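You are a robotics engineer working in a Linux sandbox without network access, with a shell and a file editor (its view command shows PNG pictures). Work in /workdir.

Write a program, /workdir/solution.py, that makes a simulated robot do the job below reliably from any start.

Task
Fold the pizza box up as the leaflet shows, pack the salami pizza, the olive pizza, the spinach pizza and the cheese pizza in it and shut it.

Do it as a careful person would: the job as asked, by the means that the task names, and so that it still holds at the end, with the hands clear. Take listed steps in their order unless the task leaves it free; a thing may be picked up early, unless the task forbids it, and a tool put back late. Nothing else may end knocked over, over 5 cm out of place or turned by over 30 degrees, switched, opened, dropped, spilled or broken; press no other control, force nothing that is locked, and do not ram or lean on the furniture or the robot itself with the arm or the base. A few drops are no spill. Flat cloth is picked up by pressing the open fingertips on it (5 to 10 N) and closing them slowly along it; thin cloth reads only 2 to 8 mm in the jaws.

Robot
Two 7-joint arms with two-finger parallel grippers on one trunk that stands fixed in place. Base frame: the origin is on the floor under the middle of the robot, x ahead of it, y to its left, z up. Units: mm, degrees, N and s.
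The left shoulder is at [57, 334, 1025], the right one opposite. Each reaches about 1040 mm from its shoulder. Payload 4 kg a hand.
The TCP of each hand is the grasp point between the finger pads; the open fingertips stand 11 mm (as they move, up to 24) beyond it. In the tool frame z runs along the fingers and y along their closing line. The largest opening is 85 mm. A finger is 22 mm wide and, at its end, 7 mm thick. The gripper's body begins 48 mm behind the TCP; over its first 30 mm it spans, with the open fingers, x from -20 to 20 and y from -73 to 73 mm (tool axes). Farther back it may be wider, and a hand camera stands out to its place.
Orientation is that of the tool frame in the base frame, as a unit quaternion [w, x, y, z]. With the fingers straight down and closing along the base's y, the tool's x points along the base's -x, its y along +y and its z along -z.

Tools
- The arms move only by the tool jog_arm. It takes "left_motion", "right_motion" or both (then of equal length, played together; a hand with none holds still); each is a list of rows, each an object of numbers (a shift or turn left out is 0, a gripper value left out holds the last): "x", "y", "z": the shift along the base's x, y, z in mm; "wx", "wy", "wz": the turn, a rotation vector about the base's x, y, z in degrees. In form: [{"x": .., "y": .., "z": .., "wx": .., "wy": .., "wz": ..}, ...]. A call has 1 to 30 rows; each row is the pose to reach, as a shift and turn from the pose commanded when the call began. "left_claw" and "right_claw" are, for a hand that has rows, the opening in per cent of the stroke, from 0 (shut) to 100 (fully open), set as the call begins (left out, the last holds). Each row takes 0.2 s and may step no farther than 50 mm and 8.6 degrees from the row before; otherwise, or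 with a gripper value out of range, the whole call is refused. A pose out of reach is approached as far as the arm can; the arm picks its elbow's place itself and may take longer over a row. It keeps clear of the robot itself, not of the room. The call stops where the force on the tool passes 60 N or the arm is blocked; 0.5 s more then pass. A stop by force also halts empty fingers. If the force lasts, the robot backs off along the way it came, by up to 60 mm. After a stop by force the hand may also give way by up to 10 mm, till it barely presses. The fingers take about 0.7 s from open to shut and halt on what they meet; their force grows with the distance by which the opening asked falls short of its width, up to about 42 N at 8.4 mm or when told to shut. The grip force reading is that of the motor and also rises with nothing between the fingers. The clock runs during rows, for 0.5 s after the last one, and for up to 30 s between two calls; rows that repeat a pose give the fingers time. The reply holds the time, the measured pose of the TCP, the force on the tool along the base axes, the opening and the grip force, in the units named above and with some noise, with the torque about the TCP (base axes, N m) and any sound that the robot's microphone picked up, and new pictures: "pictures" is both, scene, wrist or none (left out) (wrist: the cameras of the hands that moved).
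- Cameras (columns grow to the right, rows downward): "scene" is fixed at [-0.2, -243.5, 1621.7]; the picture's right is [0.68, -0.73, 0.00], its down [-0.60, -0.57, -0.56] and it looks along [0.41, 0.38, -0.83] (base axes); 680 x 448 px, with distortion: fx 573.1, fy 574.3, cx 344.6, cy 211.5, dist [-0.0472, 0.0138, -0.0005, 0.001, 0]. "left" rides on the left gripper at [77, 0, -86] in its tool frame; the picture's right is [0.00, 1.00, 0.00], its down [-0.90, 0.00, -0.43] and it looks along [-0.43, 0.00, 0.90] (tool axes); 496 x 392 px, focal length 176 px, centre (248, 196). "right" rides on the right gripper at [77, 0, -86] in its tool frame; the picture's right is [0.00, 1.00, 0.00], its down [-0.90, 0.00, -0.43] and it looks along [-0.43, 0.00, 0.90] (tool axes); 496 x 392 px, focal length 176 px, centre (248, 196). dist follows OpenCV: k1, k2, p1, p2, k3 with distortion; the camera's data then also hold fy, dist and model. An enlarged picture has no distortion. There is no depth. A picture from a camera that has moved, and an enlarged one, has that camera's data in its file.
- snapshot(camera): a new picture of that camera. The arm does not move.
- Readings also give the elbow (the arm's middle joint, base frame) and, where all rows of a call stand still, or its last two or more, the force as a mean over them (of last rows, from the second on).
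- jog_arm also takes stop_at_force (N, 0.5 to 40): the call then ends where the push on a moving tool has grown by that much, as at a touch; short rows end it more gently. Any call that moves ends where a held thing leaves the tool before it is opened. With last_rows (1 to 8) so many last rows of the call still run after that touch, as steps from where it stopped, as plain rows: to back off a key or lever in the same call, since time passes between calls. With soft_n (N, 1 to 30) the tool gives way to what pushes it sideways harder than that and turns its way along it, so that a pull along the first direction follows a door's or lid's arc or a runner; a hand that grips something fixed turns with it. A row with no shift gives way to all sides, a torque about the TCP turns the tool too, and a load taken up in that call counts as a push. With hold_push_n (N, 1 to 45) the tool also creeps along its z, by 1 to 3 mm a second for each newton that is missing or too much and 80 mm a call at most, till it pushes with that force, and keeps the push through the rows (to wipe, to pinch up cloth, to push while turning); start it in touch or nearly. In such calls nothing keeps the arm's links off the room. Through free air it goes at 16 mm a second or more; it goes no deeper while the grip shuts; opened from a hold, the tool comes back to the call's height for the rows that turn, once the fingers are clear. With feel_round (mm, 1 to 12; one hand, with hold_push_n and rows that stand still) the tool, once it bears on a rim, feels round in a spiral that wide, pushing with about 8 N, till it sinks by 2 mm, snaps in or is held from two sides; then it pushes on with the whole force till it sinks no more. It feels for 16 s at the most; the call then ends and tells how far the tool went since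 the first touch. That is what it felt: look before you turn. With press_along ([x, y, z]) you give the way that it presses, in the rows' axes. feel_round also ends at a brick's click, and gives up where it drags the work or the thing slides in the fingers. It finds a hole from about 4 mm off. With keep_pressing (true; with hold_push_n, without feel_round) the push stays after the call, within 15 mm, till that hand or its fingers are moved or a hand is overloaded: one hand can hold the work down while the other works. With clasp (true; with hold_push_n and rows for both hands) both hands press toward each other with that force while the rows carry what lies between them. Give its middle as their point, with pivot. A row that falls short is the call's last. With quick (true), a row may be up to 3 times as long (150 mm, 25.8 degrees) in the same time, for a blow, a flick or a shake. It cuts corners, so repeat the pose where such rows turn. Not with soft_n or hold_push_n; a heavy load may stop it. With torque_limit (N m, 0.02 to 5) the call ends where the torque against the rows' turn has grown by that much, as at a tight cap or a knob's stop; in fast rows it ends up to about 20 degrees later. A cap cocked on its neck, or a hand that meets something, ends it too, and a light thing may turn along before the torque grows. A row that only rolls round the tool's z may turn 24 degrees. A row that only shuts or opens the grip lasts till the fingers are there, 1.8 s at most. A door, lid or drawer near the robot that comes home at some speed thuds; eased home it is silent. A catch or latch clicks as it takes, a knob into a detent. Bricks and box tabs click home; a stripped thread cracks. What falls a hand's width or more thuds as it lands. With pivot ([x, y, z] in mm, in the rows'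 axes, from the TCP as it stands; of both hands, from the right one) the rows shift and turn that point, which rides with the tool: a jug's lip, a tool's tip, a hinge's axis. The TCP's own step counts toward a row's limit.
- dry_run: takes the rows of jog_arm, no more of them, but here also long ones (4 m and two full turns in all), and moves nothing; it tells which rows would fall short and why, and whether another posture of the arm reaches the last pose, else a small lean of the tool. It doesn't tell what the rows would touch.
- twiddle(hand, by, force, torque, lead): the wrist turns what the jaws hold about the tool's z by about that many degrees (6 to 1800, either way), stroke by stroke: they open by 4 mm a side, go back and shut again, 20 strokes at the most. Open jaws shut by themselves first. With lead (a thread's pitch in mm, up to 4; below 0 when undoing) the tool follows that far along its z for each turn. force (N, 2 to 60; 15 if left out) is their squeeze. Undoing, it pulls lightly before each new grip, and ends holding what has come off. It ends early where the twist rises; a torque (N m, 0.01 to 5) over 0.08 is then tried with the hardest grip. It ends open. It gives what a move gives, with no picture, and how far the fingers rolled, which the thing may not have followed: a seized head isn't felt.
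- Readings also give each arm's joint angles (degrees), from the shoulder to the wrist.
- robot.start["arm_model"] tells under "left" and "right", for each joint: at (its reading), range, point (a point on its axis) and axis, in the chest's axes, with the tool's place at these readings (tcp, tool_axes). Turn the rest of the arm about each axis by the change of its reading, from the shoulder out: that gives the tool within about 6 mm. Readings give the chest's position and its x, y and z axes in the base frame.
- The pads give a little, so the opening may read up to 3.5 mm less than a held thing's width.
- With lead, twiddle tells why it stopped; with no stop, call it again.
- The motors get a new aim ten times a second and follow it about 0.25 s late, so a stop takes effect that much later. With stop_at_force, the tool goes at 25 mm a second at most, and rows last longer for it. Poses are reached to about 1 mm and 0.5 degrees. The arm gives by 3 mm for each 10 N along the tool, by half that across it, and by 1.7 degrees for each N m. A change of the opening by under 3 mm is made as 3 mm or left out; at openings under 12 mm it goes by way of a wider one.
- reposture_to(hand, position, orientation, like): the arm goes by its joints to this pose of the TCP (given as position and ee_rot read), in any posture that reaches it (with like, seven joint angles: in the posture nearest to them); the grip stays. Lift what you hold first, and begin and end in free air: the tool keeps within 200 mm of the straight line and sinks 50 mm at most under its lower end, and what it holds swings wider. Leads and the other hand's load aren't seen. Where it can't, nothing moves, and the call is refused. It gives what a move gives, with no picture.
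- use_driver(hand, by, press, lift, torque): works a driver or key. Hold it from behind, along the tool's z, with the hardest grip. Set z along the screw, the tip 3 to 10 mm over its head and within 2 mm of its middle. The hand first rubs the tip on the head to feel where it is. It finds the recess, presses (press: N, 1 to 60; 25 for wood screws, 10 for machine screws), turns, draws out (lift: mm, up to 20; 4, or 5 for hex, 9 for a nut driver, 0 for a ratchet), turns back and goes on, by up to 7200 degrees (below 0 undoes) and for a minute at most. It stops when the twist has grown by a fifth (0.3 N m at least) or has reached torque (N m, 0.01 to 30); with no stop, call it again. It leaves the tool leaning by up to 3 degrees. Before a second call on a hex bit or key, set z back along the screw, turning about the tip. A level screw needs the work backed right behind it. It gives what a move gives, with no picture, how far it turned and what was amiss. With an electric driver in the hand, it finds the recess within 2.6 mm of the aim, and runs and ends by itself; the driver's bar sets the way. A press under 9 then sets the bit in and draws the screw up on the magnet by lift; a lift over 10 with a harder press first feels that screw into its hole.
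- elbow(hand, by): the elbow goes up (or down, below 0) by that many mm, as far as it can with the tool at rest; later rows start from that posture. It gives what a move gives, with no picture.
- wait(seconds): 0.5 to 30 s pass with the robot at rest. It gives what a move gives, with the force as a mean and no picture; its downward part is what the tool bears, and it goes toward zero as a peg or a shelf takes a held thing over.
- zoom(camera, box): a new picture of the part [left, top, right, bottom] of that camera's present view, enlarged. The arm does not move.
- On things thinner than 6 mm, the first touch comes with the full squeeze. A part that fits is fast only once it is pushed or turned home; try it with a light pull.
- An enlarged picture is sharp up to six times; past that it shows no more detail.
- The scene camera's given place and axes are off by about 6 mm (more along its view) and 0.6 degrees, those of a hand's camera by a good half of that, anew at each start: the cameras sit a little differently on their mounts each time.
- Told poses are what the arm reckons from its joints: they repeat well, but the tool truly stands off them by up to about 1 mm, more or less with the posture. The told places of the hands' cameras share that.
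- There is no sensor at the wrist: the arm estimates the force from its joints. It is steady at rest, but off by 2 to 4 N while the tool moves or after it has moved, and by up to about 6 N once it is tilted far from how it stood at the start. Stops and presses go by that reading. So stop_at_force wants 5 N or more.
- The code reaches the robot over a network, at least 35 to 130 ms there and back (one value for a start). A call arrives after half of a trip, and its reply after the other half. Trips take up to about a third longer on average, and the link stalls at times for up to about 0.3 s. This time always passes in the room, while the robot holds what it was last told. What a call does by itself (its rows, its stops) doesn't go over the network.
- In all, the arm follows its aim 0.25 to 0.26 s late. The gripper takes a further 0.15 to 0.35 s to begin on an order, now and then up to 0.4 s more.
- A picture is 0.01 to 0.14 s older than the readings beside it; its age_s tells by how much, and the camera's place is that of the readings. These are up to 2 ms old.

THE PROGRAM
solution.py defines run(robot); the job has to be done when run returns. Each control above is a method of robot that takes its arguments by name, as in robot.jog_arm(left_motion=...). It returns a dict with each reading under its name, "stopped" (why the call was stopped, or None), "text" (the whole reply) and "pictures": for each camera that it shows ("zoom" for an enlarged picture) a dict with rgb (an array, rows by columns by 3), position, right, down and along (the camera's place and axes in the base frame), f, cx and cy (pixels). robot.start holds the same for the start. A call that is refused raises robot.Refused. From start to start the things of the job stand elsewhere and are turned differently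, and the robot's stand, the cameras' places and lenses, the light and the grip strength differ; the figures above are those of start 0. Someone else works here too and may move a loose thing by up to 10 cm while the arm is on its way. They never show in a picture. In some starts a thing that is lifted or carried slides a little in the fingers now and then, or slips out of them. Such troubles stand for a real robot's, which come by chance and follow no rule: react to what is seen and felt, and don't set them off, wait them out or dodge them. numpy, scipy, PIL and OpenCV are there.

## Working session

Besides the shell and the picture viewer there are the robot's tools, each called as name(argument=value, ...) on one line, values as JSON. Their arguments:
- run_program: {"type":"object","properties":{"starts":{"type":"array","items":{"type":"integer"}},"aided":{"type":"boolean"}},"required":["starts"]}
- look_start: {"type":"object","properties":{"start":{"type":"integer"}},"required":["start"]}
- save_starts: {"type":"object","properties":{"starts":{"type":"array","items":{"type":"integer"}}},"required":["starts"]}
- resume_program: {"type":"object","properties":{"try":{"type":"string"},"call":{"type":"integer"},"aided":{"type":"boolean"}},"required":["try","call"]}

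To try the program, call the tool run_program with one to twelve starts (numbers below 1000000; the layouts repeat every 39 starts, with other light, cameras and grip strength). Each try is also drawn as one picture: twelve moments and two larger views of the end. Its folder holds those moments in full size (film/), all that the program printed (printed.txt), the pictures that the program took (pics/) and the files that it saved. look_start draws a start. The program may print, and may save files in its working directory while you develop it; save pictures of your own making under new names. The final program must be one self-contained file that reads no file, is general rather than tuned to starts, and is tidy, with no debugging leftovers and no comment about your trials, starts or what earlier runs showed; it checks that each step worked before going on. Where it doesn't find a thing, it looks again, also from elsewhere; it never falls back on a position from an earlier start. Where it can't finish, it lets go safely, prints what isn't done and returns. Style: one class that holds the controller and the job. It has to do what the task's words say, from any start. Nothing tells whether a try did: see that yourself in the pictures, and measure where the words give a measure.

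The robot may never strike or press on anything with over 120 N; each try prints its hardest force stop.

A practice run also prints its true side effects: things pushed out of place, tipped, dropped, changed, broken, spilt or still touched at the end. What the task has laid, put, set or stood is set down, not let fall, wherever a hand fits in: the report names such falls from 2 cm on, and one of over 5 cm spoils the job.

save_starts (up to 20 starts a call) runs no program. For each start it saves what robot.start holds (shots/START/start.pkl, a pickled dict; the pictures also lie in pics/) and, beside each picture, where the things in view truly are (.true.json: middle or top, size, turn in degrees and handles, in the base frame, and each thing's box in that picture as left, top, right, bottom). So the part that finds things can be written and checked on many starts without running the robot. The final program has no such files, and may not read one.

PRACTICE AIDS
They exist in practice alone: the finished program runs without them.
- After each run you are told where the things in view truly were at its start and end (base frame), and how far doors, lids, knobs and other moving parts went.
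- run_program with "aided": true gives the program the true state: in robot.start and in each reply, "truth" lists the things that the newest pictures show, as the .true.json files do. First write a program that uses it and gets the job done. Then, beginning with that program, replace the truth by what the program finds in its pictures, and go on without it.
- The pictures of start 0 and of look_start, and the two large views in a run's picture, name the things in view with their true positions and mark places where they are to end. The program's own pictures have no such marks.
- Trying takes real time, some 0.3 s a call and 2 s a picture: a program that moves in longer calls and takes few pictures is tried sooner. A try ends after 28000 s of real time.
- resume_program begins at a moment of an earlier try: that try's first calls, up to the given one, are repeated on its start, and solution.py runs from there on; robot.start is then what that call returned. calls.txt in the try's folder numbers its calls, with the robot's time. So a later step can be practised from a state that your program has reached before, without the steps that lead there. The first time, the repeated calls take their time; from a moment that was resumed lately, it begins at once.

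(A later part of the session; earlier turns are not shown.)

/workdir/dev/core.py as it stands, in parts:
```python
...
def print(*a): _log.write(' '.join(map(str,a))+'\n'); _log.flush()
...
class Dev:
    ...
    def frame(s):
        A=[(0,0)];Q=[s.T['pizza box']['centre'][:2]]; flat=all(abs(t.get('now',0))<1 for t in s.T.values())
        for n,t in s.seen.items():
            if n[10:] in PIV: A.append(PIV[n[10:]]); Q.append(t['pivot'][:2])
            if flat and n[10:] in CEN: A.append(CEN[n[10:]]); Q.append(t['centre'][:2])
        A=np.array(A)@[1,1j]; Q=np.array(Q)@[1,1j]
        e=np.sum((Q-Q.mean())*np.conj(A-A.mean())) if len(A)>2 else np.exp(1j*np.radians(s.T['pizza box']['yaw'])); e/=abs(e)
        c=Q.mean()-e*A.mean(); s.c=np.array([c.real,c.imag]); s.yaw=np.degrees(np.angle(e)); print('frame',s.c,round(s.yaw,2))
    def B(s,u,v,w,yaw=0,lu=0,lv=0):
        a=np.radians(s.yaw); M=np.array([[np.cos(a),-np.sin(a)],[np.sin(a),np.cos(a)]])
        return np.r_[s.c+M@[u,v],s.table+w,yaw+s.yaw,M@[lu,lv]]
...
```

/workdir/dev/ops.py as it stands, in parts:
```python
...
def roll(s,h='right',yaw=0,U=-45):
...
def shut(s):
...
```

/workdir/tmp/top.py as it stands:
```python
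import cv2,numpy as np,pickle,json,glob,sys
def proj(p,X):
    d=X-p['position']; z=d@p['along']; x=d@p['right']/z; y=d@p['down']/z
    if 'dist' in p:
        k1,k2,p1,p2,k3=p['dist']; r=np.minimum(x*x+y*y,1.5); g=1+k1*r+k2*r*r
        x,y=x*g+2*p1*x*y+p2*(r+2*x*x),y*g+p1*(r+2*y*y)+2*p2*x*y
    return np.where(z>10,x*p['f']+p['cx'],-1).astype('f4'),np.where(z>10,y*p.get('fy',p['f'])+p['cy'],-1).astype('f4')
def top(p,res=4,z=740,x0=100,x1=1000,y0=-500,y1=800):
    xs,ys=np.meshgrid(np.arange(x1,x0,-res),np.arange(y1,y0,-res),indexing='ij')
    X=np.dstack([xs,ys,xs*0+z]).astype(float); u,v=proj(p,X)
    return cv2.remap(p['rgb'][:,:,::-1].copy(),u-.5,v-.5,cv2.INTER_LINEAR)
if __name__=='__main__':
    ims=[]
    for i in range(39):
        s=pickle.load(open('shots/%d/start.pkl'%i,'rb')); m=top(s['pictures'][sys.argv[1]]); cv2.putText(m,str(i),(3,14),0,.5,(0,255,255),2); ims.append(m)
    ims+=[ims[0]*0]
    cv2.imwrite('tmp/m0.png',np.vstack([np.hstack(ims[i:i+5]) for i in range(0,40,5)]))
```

```bash
mkdir -p /workdir/src && cd /workdir
cat > src/a_head.py <<'E'
"""Folds a pizza box blank, packs four pizzas in it and shuts it.

Box frame: the origin is on the table under the middle of the base panel, v runs toward
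the lid, u across the blank (away from the robot) and w up. Units: mm, degrees, N, s.

A stance is [x, y, z, yaw, lean x, lean y]: the place of the shut fingertips, the turn of
the hand about its fingers and the way that the fingers lean from straight down.
"""
import cv2
import numpy as np
from scipy.spatial.transform import Rotation

HANDS = ("left", "right")
DOWN = Rotation.from_quat([0, 1, 0, 0])
TIP = 24.0  # from the TCP to the end of the shut fingers
WRIST = 334.0  # from the end of the shut fingers to the wrist
CARD = 3.0

# The blank. Name: (parent, a point on the crease, way from the crease, convex outline).
SIDE = [(91.5, -93.2), (139.6, -93.2), (139.6, 93.2), (91.5, 93.2)]
FRONT_EAR = [(94.6, -93.2), (137.6, -93.2), (137.6, -132), (128, -152), (94.6, -152)]
BACK_EAR = [(94.6, 93.2), (137.6, 93.2), (137.6, 128), (128, 148), (94.6, 148)]
WING = [(87.4, 151), (97, 155), (108, 165), (118, 178), (127.2, 195), (127.2, 306), (87.4, 321)]
MIRROR = np.array([-1, 1])
PANELS = {
    "base": (None, (0, 0), (0, 1), [(-91.5, -96.6), (91.5, -96.6), (91.5, 96.6), (-91.5, 96.6)]),
    "near side": ("base", (-91.5, 0), (-1, 0), MIRROR * SIDE),
    "far side": ("base", (91.5, 0), (1, 0), SIDE),
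    "near front ear": ("near side", (0, -93.2), (0, -1), MIRROR * FRONT_EAR),
    "far front ear": ("far side", (0, -93.2), (0, -1), FRONT_EAR),
    "near back ear": ("near side", (0, 93.2), (0, 1), MIRROR * BACK_EAR),
    "far back ear": ("far side", (0, 93.2), (0, 1), BACK_EAR),
    "front wall": ("base", (0, -96.6), (0, -1), [(-93, -96.6), (93, -96.6), (93, -144.7), (-93, -144.7)]),
    "wall top": ("front wall", (0, -144.7), (0, -1), [(-88, -144.7), (88, -144.7), (88, -151.3), (-88, -151.3)]),
    "inner wall": ("wall top", (0, -151.3), (0, -1), [(-88, -151.3), (88, -151.3), (85.5, -197), (-85.5, -197)]),
    "near tab": ("inner wall", (0, -197), (0, -1), [(-67, -197), (-33, -197), (-34, -200), (-66, -200)]),
    "far tab": ("inner wall", (0, -197), (0, -1), [(67, -197), (33, -197), (34, -200), (66, -200)]),
    "back wall": ("base", (0, 96.6), (0, 1), [(-91.5, 96.6), (91.5, 96.6), (91.5, 144.7), (-91.5, 144.7)]),
    "lid": ("back wall", (0, 144.7), (0, 1), [(-87.4, 144.7), (87.4, 144.7), (87.4, 328), (-87.4, 328)]),
    "near wing": ("lid", (-87.4, 0), (-1, 0), MIRROR * WING),
    "far wing": ("lid", (87.4, 0), (1, 0), WING),
    "flap": ("lid", (0, 328), (0, 1), [(-82, 328), (82, 328), (71, 368), (-71, 368)]),
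}

# Places in the estimate: the box's pose, its fold angles and the hand cameras' mounting errors.
X, Y, Z, YAW = range(4)
FOLD = {name: 4 + i for i, name in enumerate(PANELS)}
MOUNT = {hand: slice(4 + len(PANELS) + 6 * i, 10 + len(PANELS) + 6 * i) for i, hand in enumerate(HANDS)}


class PizzaBoxJob:
E
cat > src/c_vision.py <<'E'
    # ---------------------------------------------------------------- seeing the box

    def make_view(self, hand, picture):
        """A picture with its camera and with each pixel judged as card, table or neither."""
        rgb = picture["rgb"].astype(np.float32) + 1
        rows, columns = np.indices(rgb.shape[:2])
        axes = np.array([picture[key] for key in ("right", "down", "along")], float)
        centre = np.array([picture["cx"], picture["cy"]]) - 0.5
        rays = np.dstack([columns - centre[0], rows - centre[1], np.full(rows.shape, picture["f"])]) @ axes
        rays = (rays / np.linalg.norm(rays, axis=2, keepdims=True)).astype(np.float32)
        free = np.ones(rows.shape, bool)
        for middle, radius in self.arm_spheres():
            way = (middle - picture["position"]).astype(np.float32)
            if way @ way > radius ** 2:
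                free &= rays @ way < np.sqrt(way @ way - radius ** 2)
        smooth = cv2.GaussianBlur(rgb, (0, 0), 0.8)
        blue = smooth[..., 2]
        pale = blue >= np.percentile(blue[free], 88)
        white = np.median(smooth[pale & free], axis=0)
        shade = smooth / white
        tint = 1 - shade[..., 2] / shade[..., 0]
        card = free & (tint > 0.24) & (tint < 0.7) & (shade[..., 0] > 0.25)
        table = free & (tint < 0.2) & (tint > -0.15) & (shade[..., 0] > 0.4)
        return {"hand": hand, "position": np.array(picture["position"], float), "axes": axes,
                "f": picture["f"], "centre": centre, "colour": rgb / white, "free": free,
                "brown": rgb[..., 0] / white[0] - rgb[..., 2] / white[2],
                "kind": card.astype(np.float32) - table}

    @staticmethod
    def project(view, points, estimate):
        """Pixels and depths of points in the base frame."""
        mount = estimate[MOUNT[view["hand"]]]
        seen = (points - view["position"]) @ view["axes"].T - mount[:3]
        seen = seen + np.cross(np.radians(mount[3:]), seen)
        depth = seen[..., 2]
        return seen[..., :2] / np.maximum(depth, 1)[..., None] * view["f"] + view["centre"], depth

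    @staticmethod
    def sample(image, pixels):
        """The image at a two-dimensional array of pixels; zero outside of it."""
        return cv2.remap(image, pixels.astype(np.float32), None, cv2.INTER_LINEAR)

    @staticmethod
    def placements(estimate):
        """For each panel the matrix that takes its place in the flat blank to the base frame."""
        cos, sin = np.cos(np.radians(estimate)), np.sin(np.radians(estimate))
        placed = {None: np.array([[cos[YAW], -sin[YAW], 0, estimate[X]], [sin[YAW], cos[YAW], 0, estimate[Y]],
                                  [0, 0, 1, estimate[Z]], [0, 0, 0, 1]])}
        for name, (parent, crease, (du, dv), _) in PANELS.items():
            spin = np.array([[0, 0, -du], [0, 0, -dv], [du, dv, 0]])
            fold = np.eye(4)
            fold[:3, :3] += sin[FOLD[name]] * spin + (1 - cos[FOLD[name]]) * spin @ spin
            fold[:3, 3] = (np.eye(3) - fold[:3, :3]) @ (*crease, CARD / 2)
            placed[name] = placed[parent] @ fold
        return np.array([placed[name] for name in PANELS])[:, :3]

    @staticmethod
    def trace_rims():
        """Points along both faces' edges of all panels: panel numbers, places and directions."""
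        found = []
        for number, (*_, outline) in enumerate(PANELS.values()):
            for start, end in zip(np.array(outline, float), np.roll(outline, -1, axis=0)):
                length = np.linalg.norm(end - start)
                for share in np.linspace(0, 1, int(length / 4) + 2)[:-1]:
                    for w in (0, CARD):
                        found.append([number, *(start + share * (end - start)), w, 1,
                                      *(end - start) / length, 0, 0, share > 0])
        found = np.array(found)
        return {"panel": found[:, 0].astype(int), "place": found[:, 1:5], "along": found[:, 5:9],
                "straight": found[:, 9] > 0}

    def rim_points(self, estimate, chosen=slice(None), step=0.0):
        """The chosen rim points in the base frame, moved by step along their edges."""
        places = self.rims["place"][chosen] + step * self.rims["along"][chosen]
        return np.einsum("nij,nj->ni", self.placements(estimate)[self.rims["panel"][chosen]], places)

    def draw(self, view, estimate, scale=1):
        """The silhouette that the box would have in a view."""
        pixels, depth = self.project(view, self.rim_points(estimate), estimate)
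        mask = np.zeros(np.multiply(view["kind"].shape, scale), np.uint8)
        fine = np.round(((pixels + 0.5) * scale - 0.5) * 16).astype(np.int32)
        for number in range(len(PANELS)):
            corners = fine[(self.rims["panel"] == number) & (depth > 25)]
            if len(corners) > 2:
                cv2.fillConvexPoly(mask, cv2.convexHull(corners), 1, shift=4)
        return mask

    def contour(self, view, estimate):
        """The rim points on that silhouette: their numbers, pixels and outward normals."""
        pixels, depth = self.project(view, self.rim_points(estimate), estimate)
        along = self.project(view, self.rim_points(estimate, step=0.5), estimate)[0] - pixels
        normals = along[:, ::-1] * MIRROR / (np.linalg.norm(along, axis=1, keepdims=True) + 1e-9)
        ahead = pixels[:, None] + normals[:, None] * np.array([-5, -3, -0.6, 0.6, 3, 5])[:, None]
        covered = self.sample(self.draw(view, estimate, 4), (ahead + 0.5) * 4 - 0.5) > 0
        forward = covered[:, 1:3].all(1) & ~covered[:, 3:].any(1)
        backward = covered[:, 3:5].all(1) & ~covered[:, :3].any(1)
        inside = ((pixels > 6) & (pixels < np.array(view["kind"].shape[::-1]) - 7)).all(1)
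        chosen = np.flatnonzero((forward | backward) & inside & (depth > 40) & self.rims["straight"])
        if len(chosen):
            chosen = chosen[self.sample(view["free"].astype(np.uint8), ahead[chosen]).all(1)]
        return chosen, pixels[chosen], normals[chosen] * np.where(forward[chosen], 1, -1)[:, None]

    def find_edges(self, view, estimate, reach):
        """Where card turns into table within reach pixels of the silhouette."""
        chosen, pixels, normals = self.contour(view, estimate)
        if len(chosen) == 0:
            return chosen, pixels, normals, 0
        offsets = np.arange(-reach - 2.5, reach + 2.6, 0.5)
        line = pixels[:, None] + normals[:, None] * offsets[:, None]
        sideways = (normals[:, ::-1] * MIRROR)[:, None]
        brown = sum(self.sample(view["brown"], line + k * sideways) for k in (-1, 0, 1))
        kind = self.sample(view["kind"], line)
        drop = brown[:, 3:-7] - brown[:, 7:-3]
        clean = (kind[:, :-10] > 0.5) & (kind[:, 10:] < -0.5)
        best = np.argmax(np.where(clean, drop, 0), axis=1)
        rows = np.arange(len(best))
        found = clean[rows, best] & (best > 0) & (best < drop.shape[1] - 1)
        before, peak, after = (drop[rows, np.clip(best + k, 0, drop.shape[1] - 1)] for k in (-1, 0, 1))
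        found &= (peak >= before) & (peak >= after) & (peak > 0.1)
        shift = offsets[best + 5] + 0.25 * (after - before) / np.maximum(2 * peak - before - after, 1e-6)
        edges = pixels + normals * shift[:, None]
        return chosen[found], edges[found], normals[found], len(chosen)

    def fit(self, views, estimate, spread, reaches=(9, 5, 3, 3)):
        """Fits the entries that have a spread to the edges in the views.

        Gives the new estimate, its standard errors and the share of the silhouette that was met.
        """
        free = np.flatnonzero(spread)
        prior, estimate = estimate, estimate.copy()
        for reach in reaches:
            edges = [self.find_edges(view, estimate, reach) for view in views]

            def misses(trial):
                return np.concatenate([
                    ((self.project(view, self.rim_points(trial, chosen), trial)[0] - pixels) * normals).sum(1)
                    for view, (chosen, pixels, normals, _) in zip(views, edges)])

            miss = misses(estimate)
            slopes = np.array([(misses(estimate + 0.01 * unit) - miss) * 100
                               for unit in np.eye(len(estimate))[free]]).T
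            change = np.zeros(len(free))
            for scale in np.geomspace(reach, max(reach / 6, 0.5), 5):
                weighted = slopes.T / (1 + ((miss + slopes @ change) / scale) ** 2) ** 2
                information = weighted @ slopes + np.diag(spread[free] ** -2)
                change = -np.linalg.solve(information, weighted @ miss + (estimate - prior)[free] / spread[free] ** 2)
            estimate[free] += change
        errors = np.zeros(len(estimate))
        errors[free] = np.sqrt(np.diag(np.linalg.inv(information)))
        met = np.sum(np.abs(misses(estimate)) < 1.2)
        return estimate, errors, met / max(sum(edge[3] for edge in edges), 60)

    def search(self, views, estimate, span, turn):
        """The likeliest poses of the box within span and turn of the estimate, from its colour."""
        steps = np.arange(-span, span + 1, 10.0)
        shifts = np.stack(np.meshgrid(steps, steps, [0.0]), -1).reshape(-1, 3)
        middle = estimate[:3]
        poses, scores = [], []
        for yaw in np.arange(-turn, turn + 1, 3.0):
            turned = estimate.copy()
            turned[YAW] += yaw
            score = 0
            for view in views:
                points, signs = self.probes(view, turned)
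                pixels = self.project(view, shifts[:, None] + points, estimate)[0]
                score = score + self.sample(view["kind"], pixels) @ signs
            for best in np.argsort(-score)[:1]:
                poses.append(np.r_[middle + shifts[best], turned[YAW:]])
                scores.append(score[best])
        return [poses[i] for i in np.argsort(scores)[::-1][:3]]

    def probes(self, view, estimate):
        """Points that should show card (sign 1) or table (sign -1) along the box's outline."""
        points = self.rim_points(estimate)[::6]
        along = self.rim_points(estimate, step=1.0)[::6] - points
        across = np.cross(along, points - view["position"])
        flat = np.abs(across[:, 2]) < 0.9 * np.linalg.norm(across, axis=1)
        across[:, 2] *= ~flat
        across /= np.linalg.norm(across, axis=1, keepdims=True) + 1e-9
        near = points[:, None] + across[:, None] * np.array([-16, -7, 7, 16])[:, None]
        wide = dict(view, f=view["f"] / 4, centre=view["centre"])
        covered = self.sample(self.draw(wide, estimate, 2), (self.project(wide, near, estimate)[0] + 0.5) * 2 - 0.5) > 0
        outer = (covered[:, :2].all(1) & ~covered[:, 2:].any(1)) | (covered[:, 2:].all(1) & ~covered[:, :2].any(1))
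        return near[outer].reshape(-1, 3), np.where(covered[outer], 1.0, -1.0).ravel()

E
cat > src/b_motion.py <<'E'
    # ---------------------------------------------------------------- the arms

    def __init__(self, robot):
        self.robot = robot
        self.reply = robot.start
        self.rims = self.trace_rims()
        self.estimate = np.zeros(MOUNT["right"].stop)
        self.aim = {hand: np.zeros(6) for hand in HANDS}
        for hand in HANDS:
            self.aim[hand] = self.stance(hand)

    @staticmethod
    def direction(angle):
        return np.array([np.cos(np.radians(angle)), np.sin(np.radians(angle))])

    @staticmethod
    def orientation(stance):
        lean = Rotation.from_rotvec([stance[5], -stance[4], 0], degrees=True)
        return lean * Rotation.from_euler("z", stance[3], degrees=True) * DOWN

    @staticmethod
    def shortening(opening):
        """How far the fingertips stand back from where they are when shut."""
        return np.interp(opening, [0, 20, 42, 65, 85], [0, 0.3, 2.4, 6.8, 13])

    def tcp(self, stance):
        return stance[:3] - self.orientation(stance).apply([0, 0, TIP])

    def stance(self, hand):
        """The measured stance of a hand."""
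        turn = Rotation.from_quat(np.roll(self.reply[hand + "_ee_rot"], -1))
        fingers = turn.apply([0, 0, 1])
        level = np.hypot(*fingers[:2])
        lean = fingers[:2] / max(level, 1e-9) * np.degrees(np.arctan2(level, -fingers[2]))
        yaw = (self.orientation([0, 0, 0, 0, *lean]).inv() * turn).as_rotvec(degrees=True)[2] * -1
        yaw += 360 * round((self.aim[hand][3] - yaw) / 360)
        return np.r_[self.reply[hand + "_position"] + fingers * TIP, yaw, lean]

    def arm_spheres(self):
        """Spheres (middle, radius) that cover both hands and forearms."""
        for hand in HANDS:
            stance, half = self.stance(hand), self.reply[hand + "_opening"] / 2
            end = self.shortening(2 * half)
            parts = [((0, side * (half + out), -end - back), radius) for side in (-1, 1)
                     for out, back, radius in ((4, 6, 15), (5, 20, 16), (7, 34, 18), (14, 50, 22))]
            parts += [((0, side * (half / 2 + 28), -75), 26) for side in (-1, 1)]
            parts += [((0, 0, -back), radius) for back, radius in
                      ((92, 32), (130, 48), (170, 58), (215, 55), (260, 55), (300, 55), (WRIST, 62))]
            parts += [((84, 0, -128), 30), ((60, 0, -184), 55)]
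            turn = self.orientation(stance)
            for place, radius in parts:
                yield stance[:3] + turn.apply(place), radius
            for middle in np.linspace(stance[:3] - turn.apply([0, 0, WRIST]), self.reply[hand + "_elbow"], 7):
                yield middle, 62

E
cat > tmp/v1.py <<'E'
import pickle,json,glob,time,sys
src=''.join(open('/workdir/src/%s.py'%n).read() for n in ('a_head','b_motion','c_vision'))
exec(src)
np.set_printoptions(precision=1,suppress=True,linewidth=200)
class Rb: pass
def overlay(j,v,e):
    im=np.clip(v['colour']*200,0,255).astype(np.uint8)[:,:,::-1].copy(); im[~v['free']]//=2; im[~v['free'],0]+=60
    k=np.dstack([(v['kind']<0)*255,(v['kind']<0)*255,np.abs(v['kind'])*255]).astype(np.uint8)
    c,p,n=j.contour(v,e); c2,p2,n2,_=j.find_edges(v,e,3)
    for q in p: im[int(q[1]+.5),int(q[0]+.5)]=(0,0,255)
    for q in p2: im[int(q[1]+.5),int(q[0]+.5)]=(0,255,0)
    return np.hstack([im,k])
if __name__=='__main__':
  ims=[]
  for i in range(39):
    r=Rb(); r.start=pickle.load(open(f'/workdir/shots/{i}/start.pkl','rb')); j=PizzaBoxJob(r)
    T={}
    for f in glob.glob(f'/workdir/shots/{i}/pics/*.true.json'):
        for t in json.load(open(f))['things']: T[t['name']]=t
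    t0=time.time()
    vs=[j.make_view(h,r.start['pictures'][h]) for h in ['left']]
    t1=time.time()
    e=j.estimate.copy(); e[:4]=440,180,740,0
    sp=np.zeros(len(e)); sp[:4]=30,30,10,10
    c=j.search(vs,e,180,30); t2=time.time()
    res=max((j.fit(vs,q,sp) for q in c),key=lambda x:x[2])
    b=T['pizza box']
    print(i,res[0][:4]-[*b['centre'][:2],740,b['yaw']],res[1][:4],round(res[2],2),'%.1f %.1f %.1f'%(t1-t0,t2-t1,time.time()-t2))
    if i in (6,7,11,18,27,35): ims.append(overlay(j,vs[0],res[0]))
  cv2.imwrite('/workdir/tmp/a.png',np.vstack([np.hstack(ims[i:i+2]) for i in (0,2,4)]))
E
python3 tmp/v1.py
```

```text
0 [ 1.2 -0.1  3.   0.6] [0.1 0.2 0.3 0. ] 0.93 0.0 1.2 0.1
1 [ 3.1  2.3 -2.6  0.3] [0.2 0.2 0.2 0. ] 1.0 0.0 1.2 0.1
2 [ 1.4 -0.2 -4.  -0. ] [0.2 0.2 0.3 0. ] 0.97 0.0 1.1 0.1
3 [ 1.1 -1.2 -1.7  0.1] [0.1 0.2 0.3 0. ] 0.88 0.0 1.0 0.1
4 [-3.6  1.6  2.4  0.2] [0.1 0.2 0.2 0. ] 1.0 0.0 1.0 0.1
5 [-2.1 -0.7  3.7 -0.3] [0.2 0.2 0.3 0.1] 0.99 0.0 1.1 0.1
6 [ 0.1 -4.3  0.8 -0. ] [0.2 0.3 0.3 0. ] 0.98 0.0 1.0 0.1
7 [-2.5 -5.9 -1.2 -0.5] [0.1 0.2 0.3 0. ] 1.0 0.0 1.0 0.1
8 [ 1.1  4.3 -2.  -0.4] [0.1 0.3 0.4 0. ] 0.92 0.0 1.1 0.1
9 [ 0.6  4.2 -6.8  0.3] [0.2 0.2 0.3 0. ] 0.94 0.0 1.1 0.1
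10 [-5.9  2.3  3.2  0.4] [0.1 0.2 0.2 0. ] 1.0 0.0 1.0 0.1
11 [ 3.4 -1.1 -4.1 -0.2] [0.1 0.3 0.6 0. ] 1.0 0.0 1.0 0.1
12 [-1.1 -2.3 -6.  -0.2] [0.2 0.2 0.3 0. ] 1.0 0.0 1.1 0.1
13 [-1.5 -5.6  3.1 -0.5] [0.1 0.2 0.2 0. ] 0.99 0.0 1.1 0.1
14 [-2.  -0.7  3.7  0.3] [0.1 0.2 0.3 0. ] 1.0 0.0 1.1 0.1
15 [-3.1  4.  -3.6 -0. ] [0.1 0.2 0.2 0. ] 1.0 0.0 1.0 0.1
16 [-3.1 -1.2 -4.1 -0.1] [0.1 0.2 0.2 0. ] 1.0 0.0 1.1 0.1
17 [-1.7 -1.5  1.  -0.4] [0.1 0.3 0.3 0. ] 1.0 0.0 1.2 0.1
18 [ 0.6  0.2 -6.   0.3] [0.1 0.2 0.3 0. ] 0.99 0.0 1.1 0.1
19 [-1.5 -2.2 -4.5  0.1] [0.2 0.2 0.2 0. ] 0.98 0.0 1.1 0.1
20 [ 1.5 -2.7 -4.5 -0.1] [0.1 0.2 0.3 0. ] 1.0 0.0 1.1 0.1
21 [-0.8 -2.3 -6.3 -0.4] [0.2 0.2 0.2 0.1] 1.0 0.0 1.1 0.1
22 [-2.2  1.3 -1.8 -0.3] [0.1 0.2 0.2 0.1] 0.98 0.0 1.1 0.1
23 [-1.1 -2.7 -1.2  0.3] [0.2 0.2 0.4 0. ] 1.0 0.0 1.2 0.1
24 [ 0.5 -2.7 -4.  -0.3] [0.1 0.2 0.3 0. ] 1.0 0.0 1.1 0.1
25 [-3.2 -2.3 -1.5 -0.3] [0.1 0.2 0.4 0. ] 1.0 0.0 1.2 0.1
26 [ 1.2 -2.9 -0.6  0.4] [0.2 0.2 0.3 0.1] 1.0 0.0 1.2 0.1
27 [-0.2 -5.3  2.1  0.1] [0.2 0.2 0.3 0. ] 0.96 0.0 1.2 0.1
28 [-1.   1.1 -1.6  0.2] [0.2 0.2 0.2 0. ] 1.0 0.0 1.2 0.1
29 [ 1.3  0.5 -3.3 -0. ] [0.1 0.2 0.2 0. ] 1.0 0.0 1.3 0.1
30 [-0.9 -1.7 -2.8  0. ] [0.1 0.2 0.2 0. ] 1.0 0.0 1.2 0.1
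31 [ 0.7 -2.  -0.6 -0.2] [0.1 0.2 0.3 0. ] 0.94 0.0 1.2 0.1
32 [ 5.5  2.  -9.  -0.2] [0.2 0.2 0.3 0.1] 1.0 0.0 1.3 0.1
33 [-1.   0.6  5.2 -0.4] [0.1 0.2 0.3 0. ] 0.98 0.0 1.2 0.1
34 [ 5.9 -5.  -3.2 -0. ] [0.2 0.2 0.2 0. ] 1.0 0.0 1.1 0.1
35 [-2.  -0.3  0.7 -0.5] [0.2 0.2 0.3 0.1] 0.89 0.0 1.1 0.1
36 [-5.  -0.5  1.3  0.5] [0.1 0.2 0.2 0. ] 1.0 0.0 1.2 0.1
37 [-1.9 -3.4  7.   0.6] [0.2 0.2 0.2 0. ] 1.0 0.0 1.2 0.1
38 [-2.6 -4.8  0.5  0.4] [0.2 0.3 0.3 0. ] 0.92 0.0 1.2 0.1
```

View /workdir/tmp/a.png

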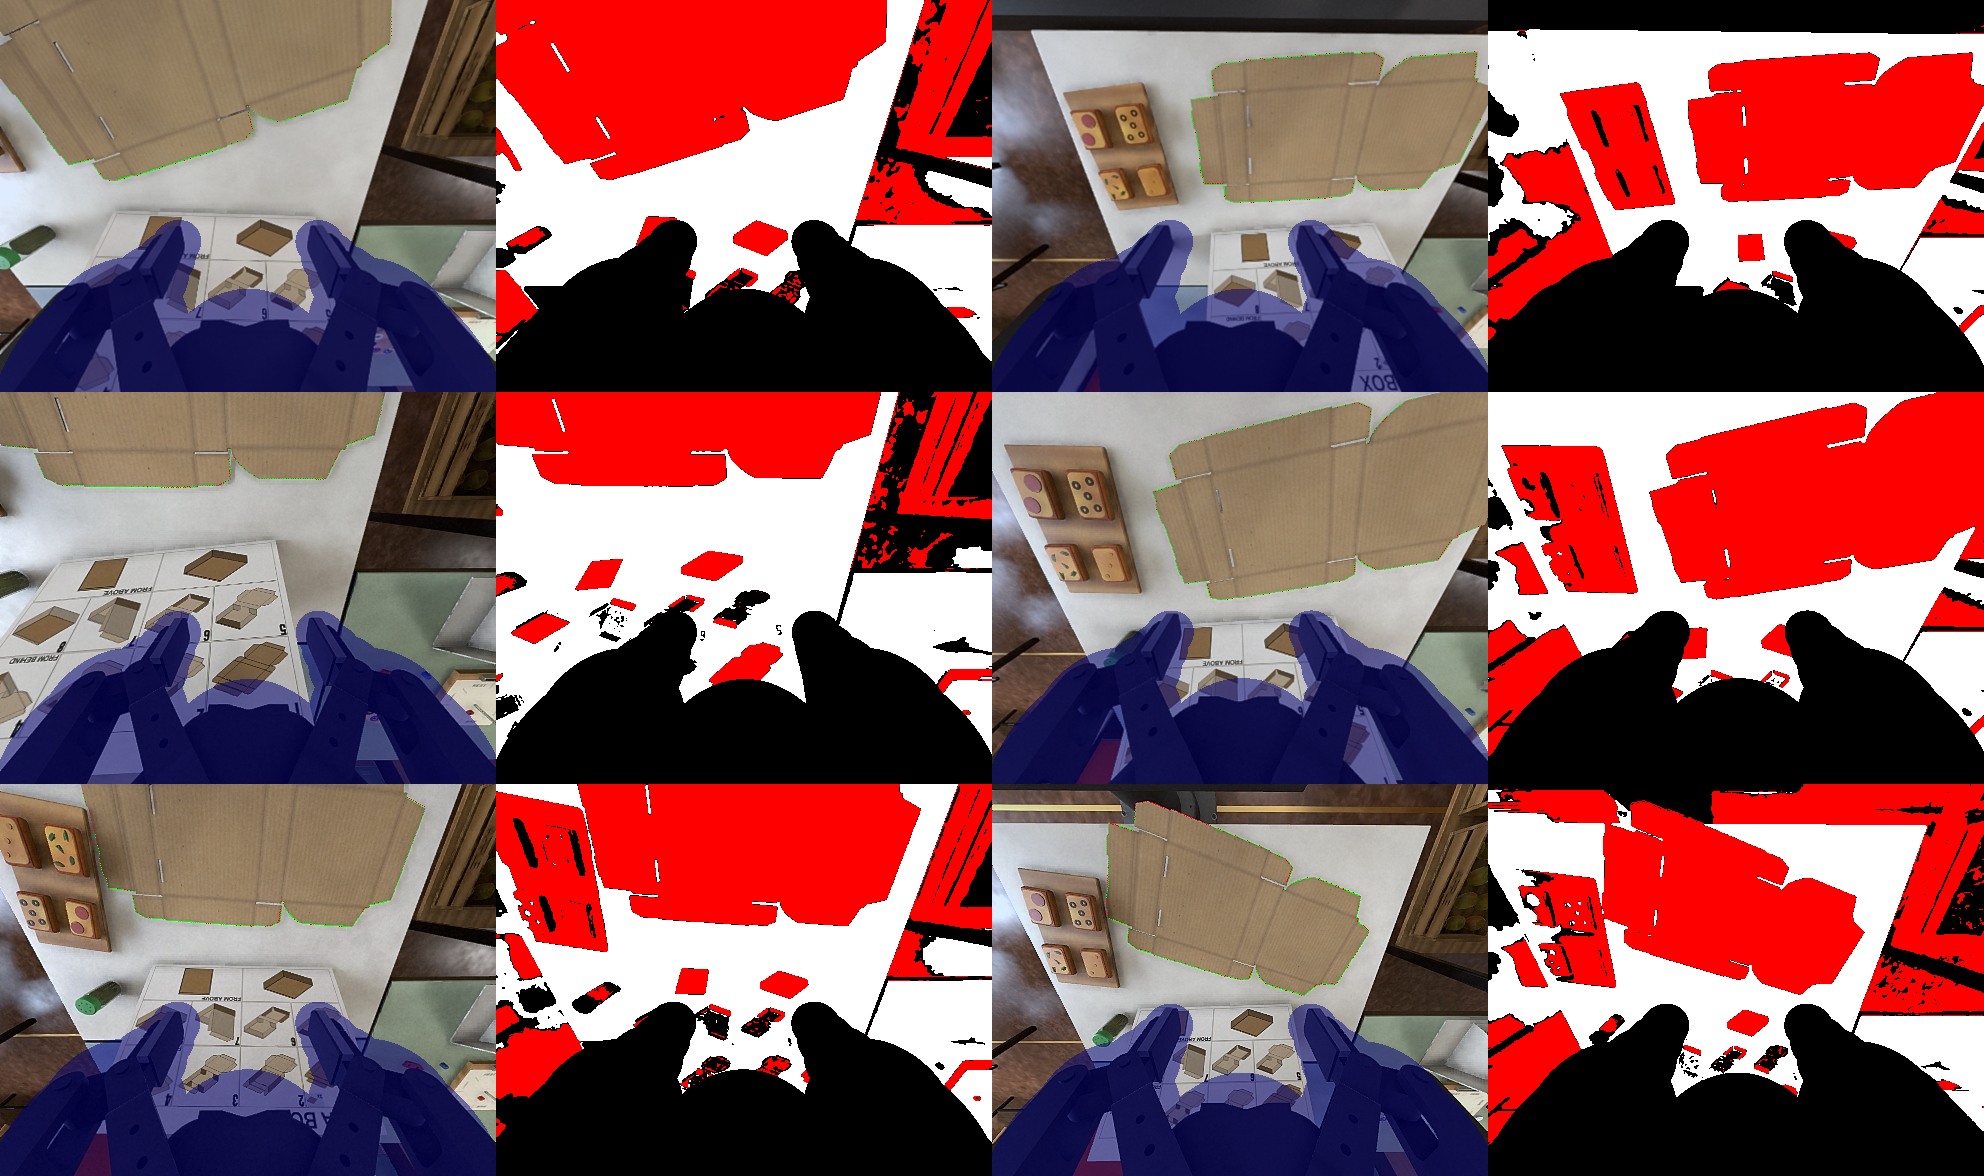

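```bash
cd /workdir && ls src
```

```text
a_head.py
b_motion.py
c_vision.py
```

```bash
cd /workdir && cat > tmp/lay3.py <<'E'
import sys; sys.path.insert(0,'tmp')
from top import *
out={}
for i in range(39):
    s=pickle.load(open('shots/%d/start.pkl'%i,'rb'))
    T={}
    for f in glob.glob(f'shots/{i}/pics/*.true.json'):
        for t in json.load(open(f))['things']: T[t['name']]=t
    b=T['pizza box']; bo=T.get('serving board'); lf=T.get('leaflet'); sh=T.get('green shaker lid') or T.get('green shaker')
    P=np.array([t['centre'][:2] for n,t in T.items() if n.endswith(' pizza')]); pc=P.mean(0)
    ne=[];le=[]
    for c in ('left','right','scene'):
        p=s['pictures'][c]; m=top(p,res=2,x0=60,x1=760,y0=-500,y1=800).astype(float)[::-1,::-1]
        seen=m.sum(2)>0; B=m[...,0]; w=np.percentile(B[seen],85); tb=(B>.62*w)
        xs=np.arange(760,60,-2)[::-1]; ys=np.arange(800,-500,-2)[::-1]
        sel=(ys>pc[1]-90)&(ys<b['centre'][1]+330)
        fr=tb[:,sel].sum(1)/np.maximum(seen[:,sel].sum(1),1); n=seen[:,sel].sum(1)
        d=np.where(n[:-4]>40,fr[4:]-fr[:-4],0); d[xs[:-4]>b['centre'][0]-100]=0; k=d.argmax()
        if d[k]>.4: ne.append(int(xs[k+2]))
        sel=(xs>b['centre'][0]-100)&(xs<b['centre'][0]+250)
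        fr=tb[sel].sum(0)/np.maximum(seen[sel].sum(0),1); n=seen[sel].sum(0)
        d=np.where(n[4:]>40,fr[:-4]-fr[4:],0); d[ys[:-4]<b['centre'][1]+300]=0; k=d.argmax()
        if d[k]>.35: le.append(int(ys[k+2]))
    print(i,'box',b['centre'][:2],b['yaw'],'board',pc.round(),'near',ne,'left',le,'leaf',lf and lf['centre'][:2],lf and lf['yaw'],'shaker',sh and sh['centre'][:2])
E
python3 tmp/lay3.py
```

```text
0 box [486.0, 268.0] 2.0 board [463. -88.] near [280, 294] left [644, 656] leaf None None shaker [720.0, -50.0]
1 box [408.0, 169.0] -10.0 board [ 451. -151.] near [294, 288] left [592, 584] leaf None None shaker [720.0, -100.0]
2 box [365.0, 163.0] -7.0 board [ 385. -198.] near [178] left [536, 546] leaf [681.0, 230.0] -90.0 shaker [620.0, -150.0]
3 box [417.0, 216.0] 18.0 board [ 497. -132.] near [230, 228, 224] left [588, 560] leaf None None shaker [670.0, -100.0]
4 box [443.0, 247.0] 16.0 board [430. -84.] near [272, 268] left [642, 642] leaf [762.0, 266.0] -92.0 shaker None
5 box [383.0, 157.0] 8.0 board [ 492. -140.] near [232] left [590, 568] leaf [703.0, 313.0] -84.0 shaker [670.0, -100.0]
6 box [379.0, 279.0] 17.0 board [408. -48.] near [220] left [682, 674] leaf [717.0, 377.0] -92.0 shaker [670.0, 0.0]
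7 box [351.0, 155.0] 4.0 board [ 385. -189.] near [178, 176] left [530, 544] leaf None None shaker [620.0, -150.0]
8 box [515.0, 131.0] -1.0 board [ 528. -209.] near [328, 336, 328] left [494, 476] leaf None None shaker [770.0, -200.0]
9 box [477.0, 306.0] -10.0 board [503. -42.] near [332, 326] left [686, 680] leaf [793.0, 305.0] -86.0 shaker None
10 box [392.0, 83.0] -4.0 board [ 347. -245.] near [170, 218, 172] left [494, 492] leaf None None shaker None
11 box [315.0, 246.0] 0.0 board [385. -92.] near [204, 180] left [632, 636] leaf [656.0, 273.0] -85.0 shaker [620.0, -50.0]
12 box [373.0, 186.0] 14.0 board [ 421. -104.] near [222, 228] left [624, 642] leaf [700.0, 359.0] -83.0 shaker [670.0, -50.0]
13 box [414.0, 259.0] 9.0 board [488. -88.] near [232, 298, 232] left [638, 650] leaf [715.0, 271.0] -92.0 shaker [670.0, -50.0]
14 box [352.0, 228.0] 10.0 board [405. -90.] near [192] left [640, 638] leaf [652.0, 371.0] -85.0 shaker [620.0, -50.0]
15 box [489.0, 220.0] 23.0 board [469. -81.] near [304, 282] left [638, 640] leaf [779.0, 361.0] -89.0 shaker [720.0, -50.0]
16 box [557.0, 262.0] 5.0 board [504. -39.] near [330, 324, 326] left [682, 702] leaf [800.0, 298.0] -84.0 shaker None
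17 box [331.0, 160.0] -11.0 board [ 346. -142.] near [190] left [584, 594] leaf [643.0, 248.0] -85.0 shaker [620.0, -100.0]
18 box [409.0, 117.0] 10.0 board [ 424. -229.] near [246, 226] left [486, 498] leaf [717.0, 64.0] -86.0 shaker [670.0, -200.0]
19 box [414.0, 167.0] -16.0 board [ 546. -138.] near [280, 282, 280] left [580, 592] leaf [734.0, 293.0] -86.0 shaker None
20 box [486.0, 272.0] 3.0 board [488. -35.] near [282, 292, 276] left [680, 680] leaf None None shaker [720.0, 0.0]
21 box [425.0, 187.0] 20.0 board [ 503. -130.] near [286, 280, 282] left [578, 578] leaf [741.0, 271.0] -87.0 shaker None
22 box [476.0, 266.0] 14.0 board [478. -36.] near [280] left [690, 678] leaf [777.0, 278.0] -91.0 shaker None
23 box [367.0, 168.0] 11.0 board [ 405. -149.] near [170] left [584, 576] leaf [656.0, 286.0] -89.0 shaker [620.0, -100.0]
24 box [384.0, 272.0] -5.0 board [452. -38.] near [238, 218] left [684, 682] leaf [682.0, 321.0] -89.0 shaker [670.0, 0.0]
25 box [366.0, 293.0] 6.0 board [437. -58.] near [236, 218] left [682, 684] leaf [709.0, 376.0] -95.0 shaker [670.0, 0.0]
26 box [373.0, 162.0] 2.0 board [ 371. -153.] near [238] left [582, 600] leaf [696.0, 183.0] -92.0 shaker [670.0, -100.0]
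27 box [327.0, 168.0] -4.0 board [ 392. -125.] near [184] left [584, 586] leaf [659.0, 223.0] -92.0 shaker [620.0, -100.0]
28 box [409.0, 92.0] 8.0 board [ 412. -257.] near [230, 242] left [492, 486] leaf [682.0, 223.0] -87.0 shaker None
29 box [461.0, 225.0] -8.0 board [534. -87.] near [282, 276, 284] left [638, 628] leaf None None shaker None
30 box [510.0, 59.0] 5.0 board [ 570. -230.] near [330, 330, 328] left [486, 478] leaf [796.0, 136.0] -84.0 shaker None
31 box [532.0, 136.0] 18.0 board [ 541. -196.] near [328, 328, 336] left [536, 534] leaf None None shaker None
32 box [394.0, 238.0] -3.0 board [ 477. -102.] near [] left [628, 640] leaf None None shaker [720.0, -50.0]
33 box [453.0, 164.0] -7.0 board [ 546. -192.] near [278, 324, 268] left [548, 534] leaf None None shaker [720.0, -150.0]
34 box [360.0, 190.0] -3.0 board [ 356. -138.] near [190] left [582, 582] leaf [656.0, 255.0] -91.0 shaker [620.0, -100.0]
35 box [373.0, 263.0] -18.0 board [433. -34.] near [230, 228] left [686, 678] leaf None None shaker [670.0, 0.0]
36 box [567.0, 264.0] 2.0 board [592. -36.] near [326, 330, 316] left [690, 696] leaf None None shaker None
37 box [403.0, 212.0] 11.0 board [ 474. -102.] near [220] left [648, 638] leaf [684.0, 385.0] -89.0 shaker [670.0, -50.0]
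38 box [419.0, 89.0] 0.0 board [ 434. -194.] near [296] left [532, 552] leaf [746.0, 186.0] -93.0 shaker [720.0, -150.0]
```

```bash
cd /workdir && cat > tmp/leaf.py <<'E'
import sys; sys.path.insert(0,'tmp')
from top import *
ims=[]
for i,xe in ((28,230),(37,230),(24,230),(19,280),(2,180),(38,280),(30,330),(17,180)):
    s=pickle.load(open('shots/%d/start.pkl'%i,'rb'))
    T={}
    for f in glob.glob(f'shots/{i}/pics/*.true.json'):
        for t in json.load(open(f))['things']: T[t['name']]=t
    lf=T['leaflet']; print(i,lf)
    y=lf['centre'][1]
    m=top(s['pictures']['left'],res=1,x0=xe+280,x1=xe+480,y0=y-300,y1=y+300)
    for d in (320,340,360,380,400): cv2.line(m,(0,480-d),(25,480-d),(0,0,255),1); cv2.line(m,(575,480-d),(600,480-d),(0,0,255),1); cv2.putText(m,str(d),(26,484-d),0,.4,(0,0,255))
    cv2.putText(m,str(i),(3,14),0,.5,(0,255,255),2); ims.append(m)
cv2.imwrite('tmp/a.png',np.vstack([np.hstack(ims[i:i+2]) for i in (0,2,4,6)]))
E
python3 tmp/leaf.py
```

```text
28 {'name': 'leaflet', 'centre': [682.0, 223.0, 873.0], 'size': [420.0, 193.0, 265.0], 'yaw': -87.0, 'tilt': 0, 'foot_top_z': [740.0, 1005.0], 'box': [173, 181, 496, 392]}
37 {'name': 'leaflet', 'centre': [684.0, 385.0, 873.0], 'size': [420.0, 193.0, 265.0], 'yaw': -89.0, 'tilt': 0, 'foot_top_z': [740.0, 1005.0], 'box': [224, 189, 496, 377]}
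24 {'name': 'leaflet', 'centre': [682.0, 321.0, 873.0], 'size': [420.0, 193.0, 265.0], 'yaw': -89.0, 'tilt': 0, 'foot_top_z': [740.0, 1005.0], 'box': [99, 186, 325, 337]}
19 {'name': 'leaflet', 'centre': [734.0, 293.0, 873.0], 'size': [420.0, 193.0, 265.0], 'yaw': -86.0, 'tilt': 0, 'foot_top_z': [740.0, 1005.0], 'box': [182, 201, 411, 382]}
2 {'name': 'leaflet', 'centre': [681.0, 230.0, 873.0], 'size': [420.0, 193.0, 265.0], 'yaw': -90.0, 'tilt': 0, 'foot_top_z': [740.0, 1005.0], 'box': [113, 188, 402, 377]}
38 {'name': 'leaflet', 'centre': [746.0, 186.0, 873.0], 'size': [420.0, 193.0, 265.0], 'yaw': -93.0, 'tilt': 0, 'foot_top_z': [740.0, 1005.0], 'box': [162, 201, 415, 392]}
30 {'name': 'leaflet', 'centre': [796.0, 136.0, 873.0], 'size': [420.0, 193.0, 265.0], 'yaw': -84.0, 'tilt': 0, 'foot_top_z': [740.0, 1005.0], 'box': [160, 222, 407, 392]}
17 {'name': 'leaflet', 'centre': [643.0, 248.0, 873.0], 'size': [420.0, 193.0, 265.0], 'yaw': -85.0, 'tilt': 0, 'foot_top_z': [740.0, 1005.0], 'box': [177, 155, 496, 355]}
```

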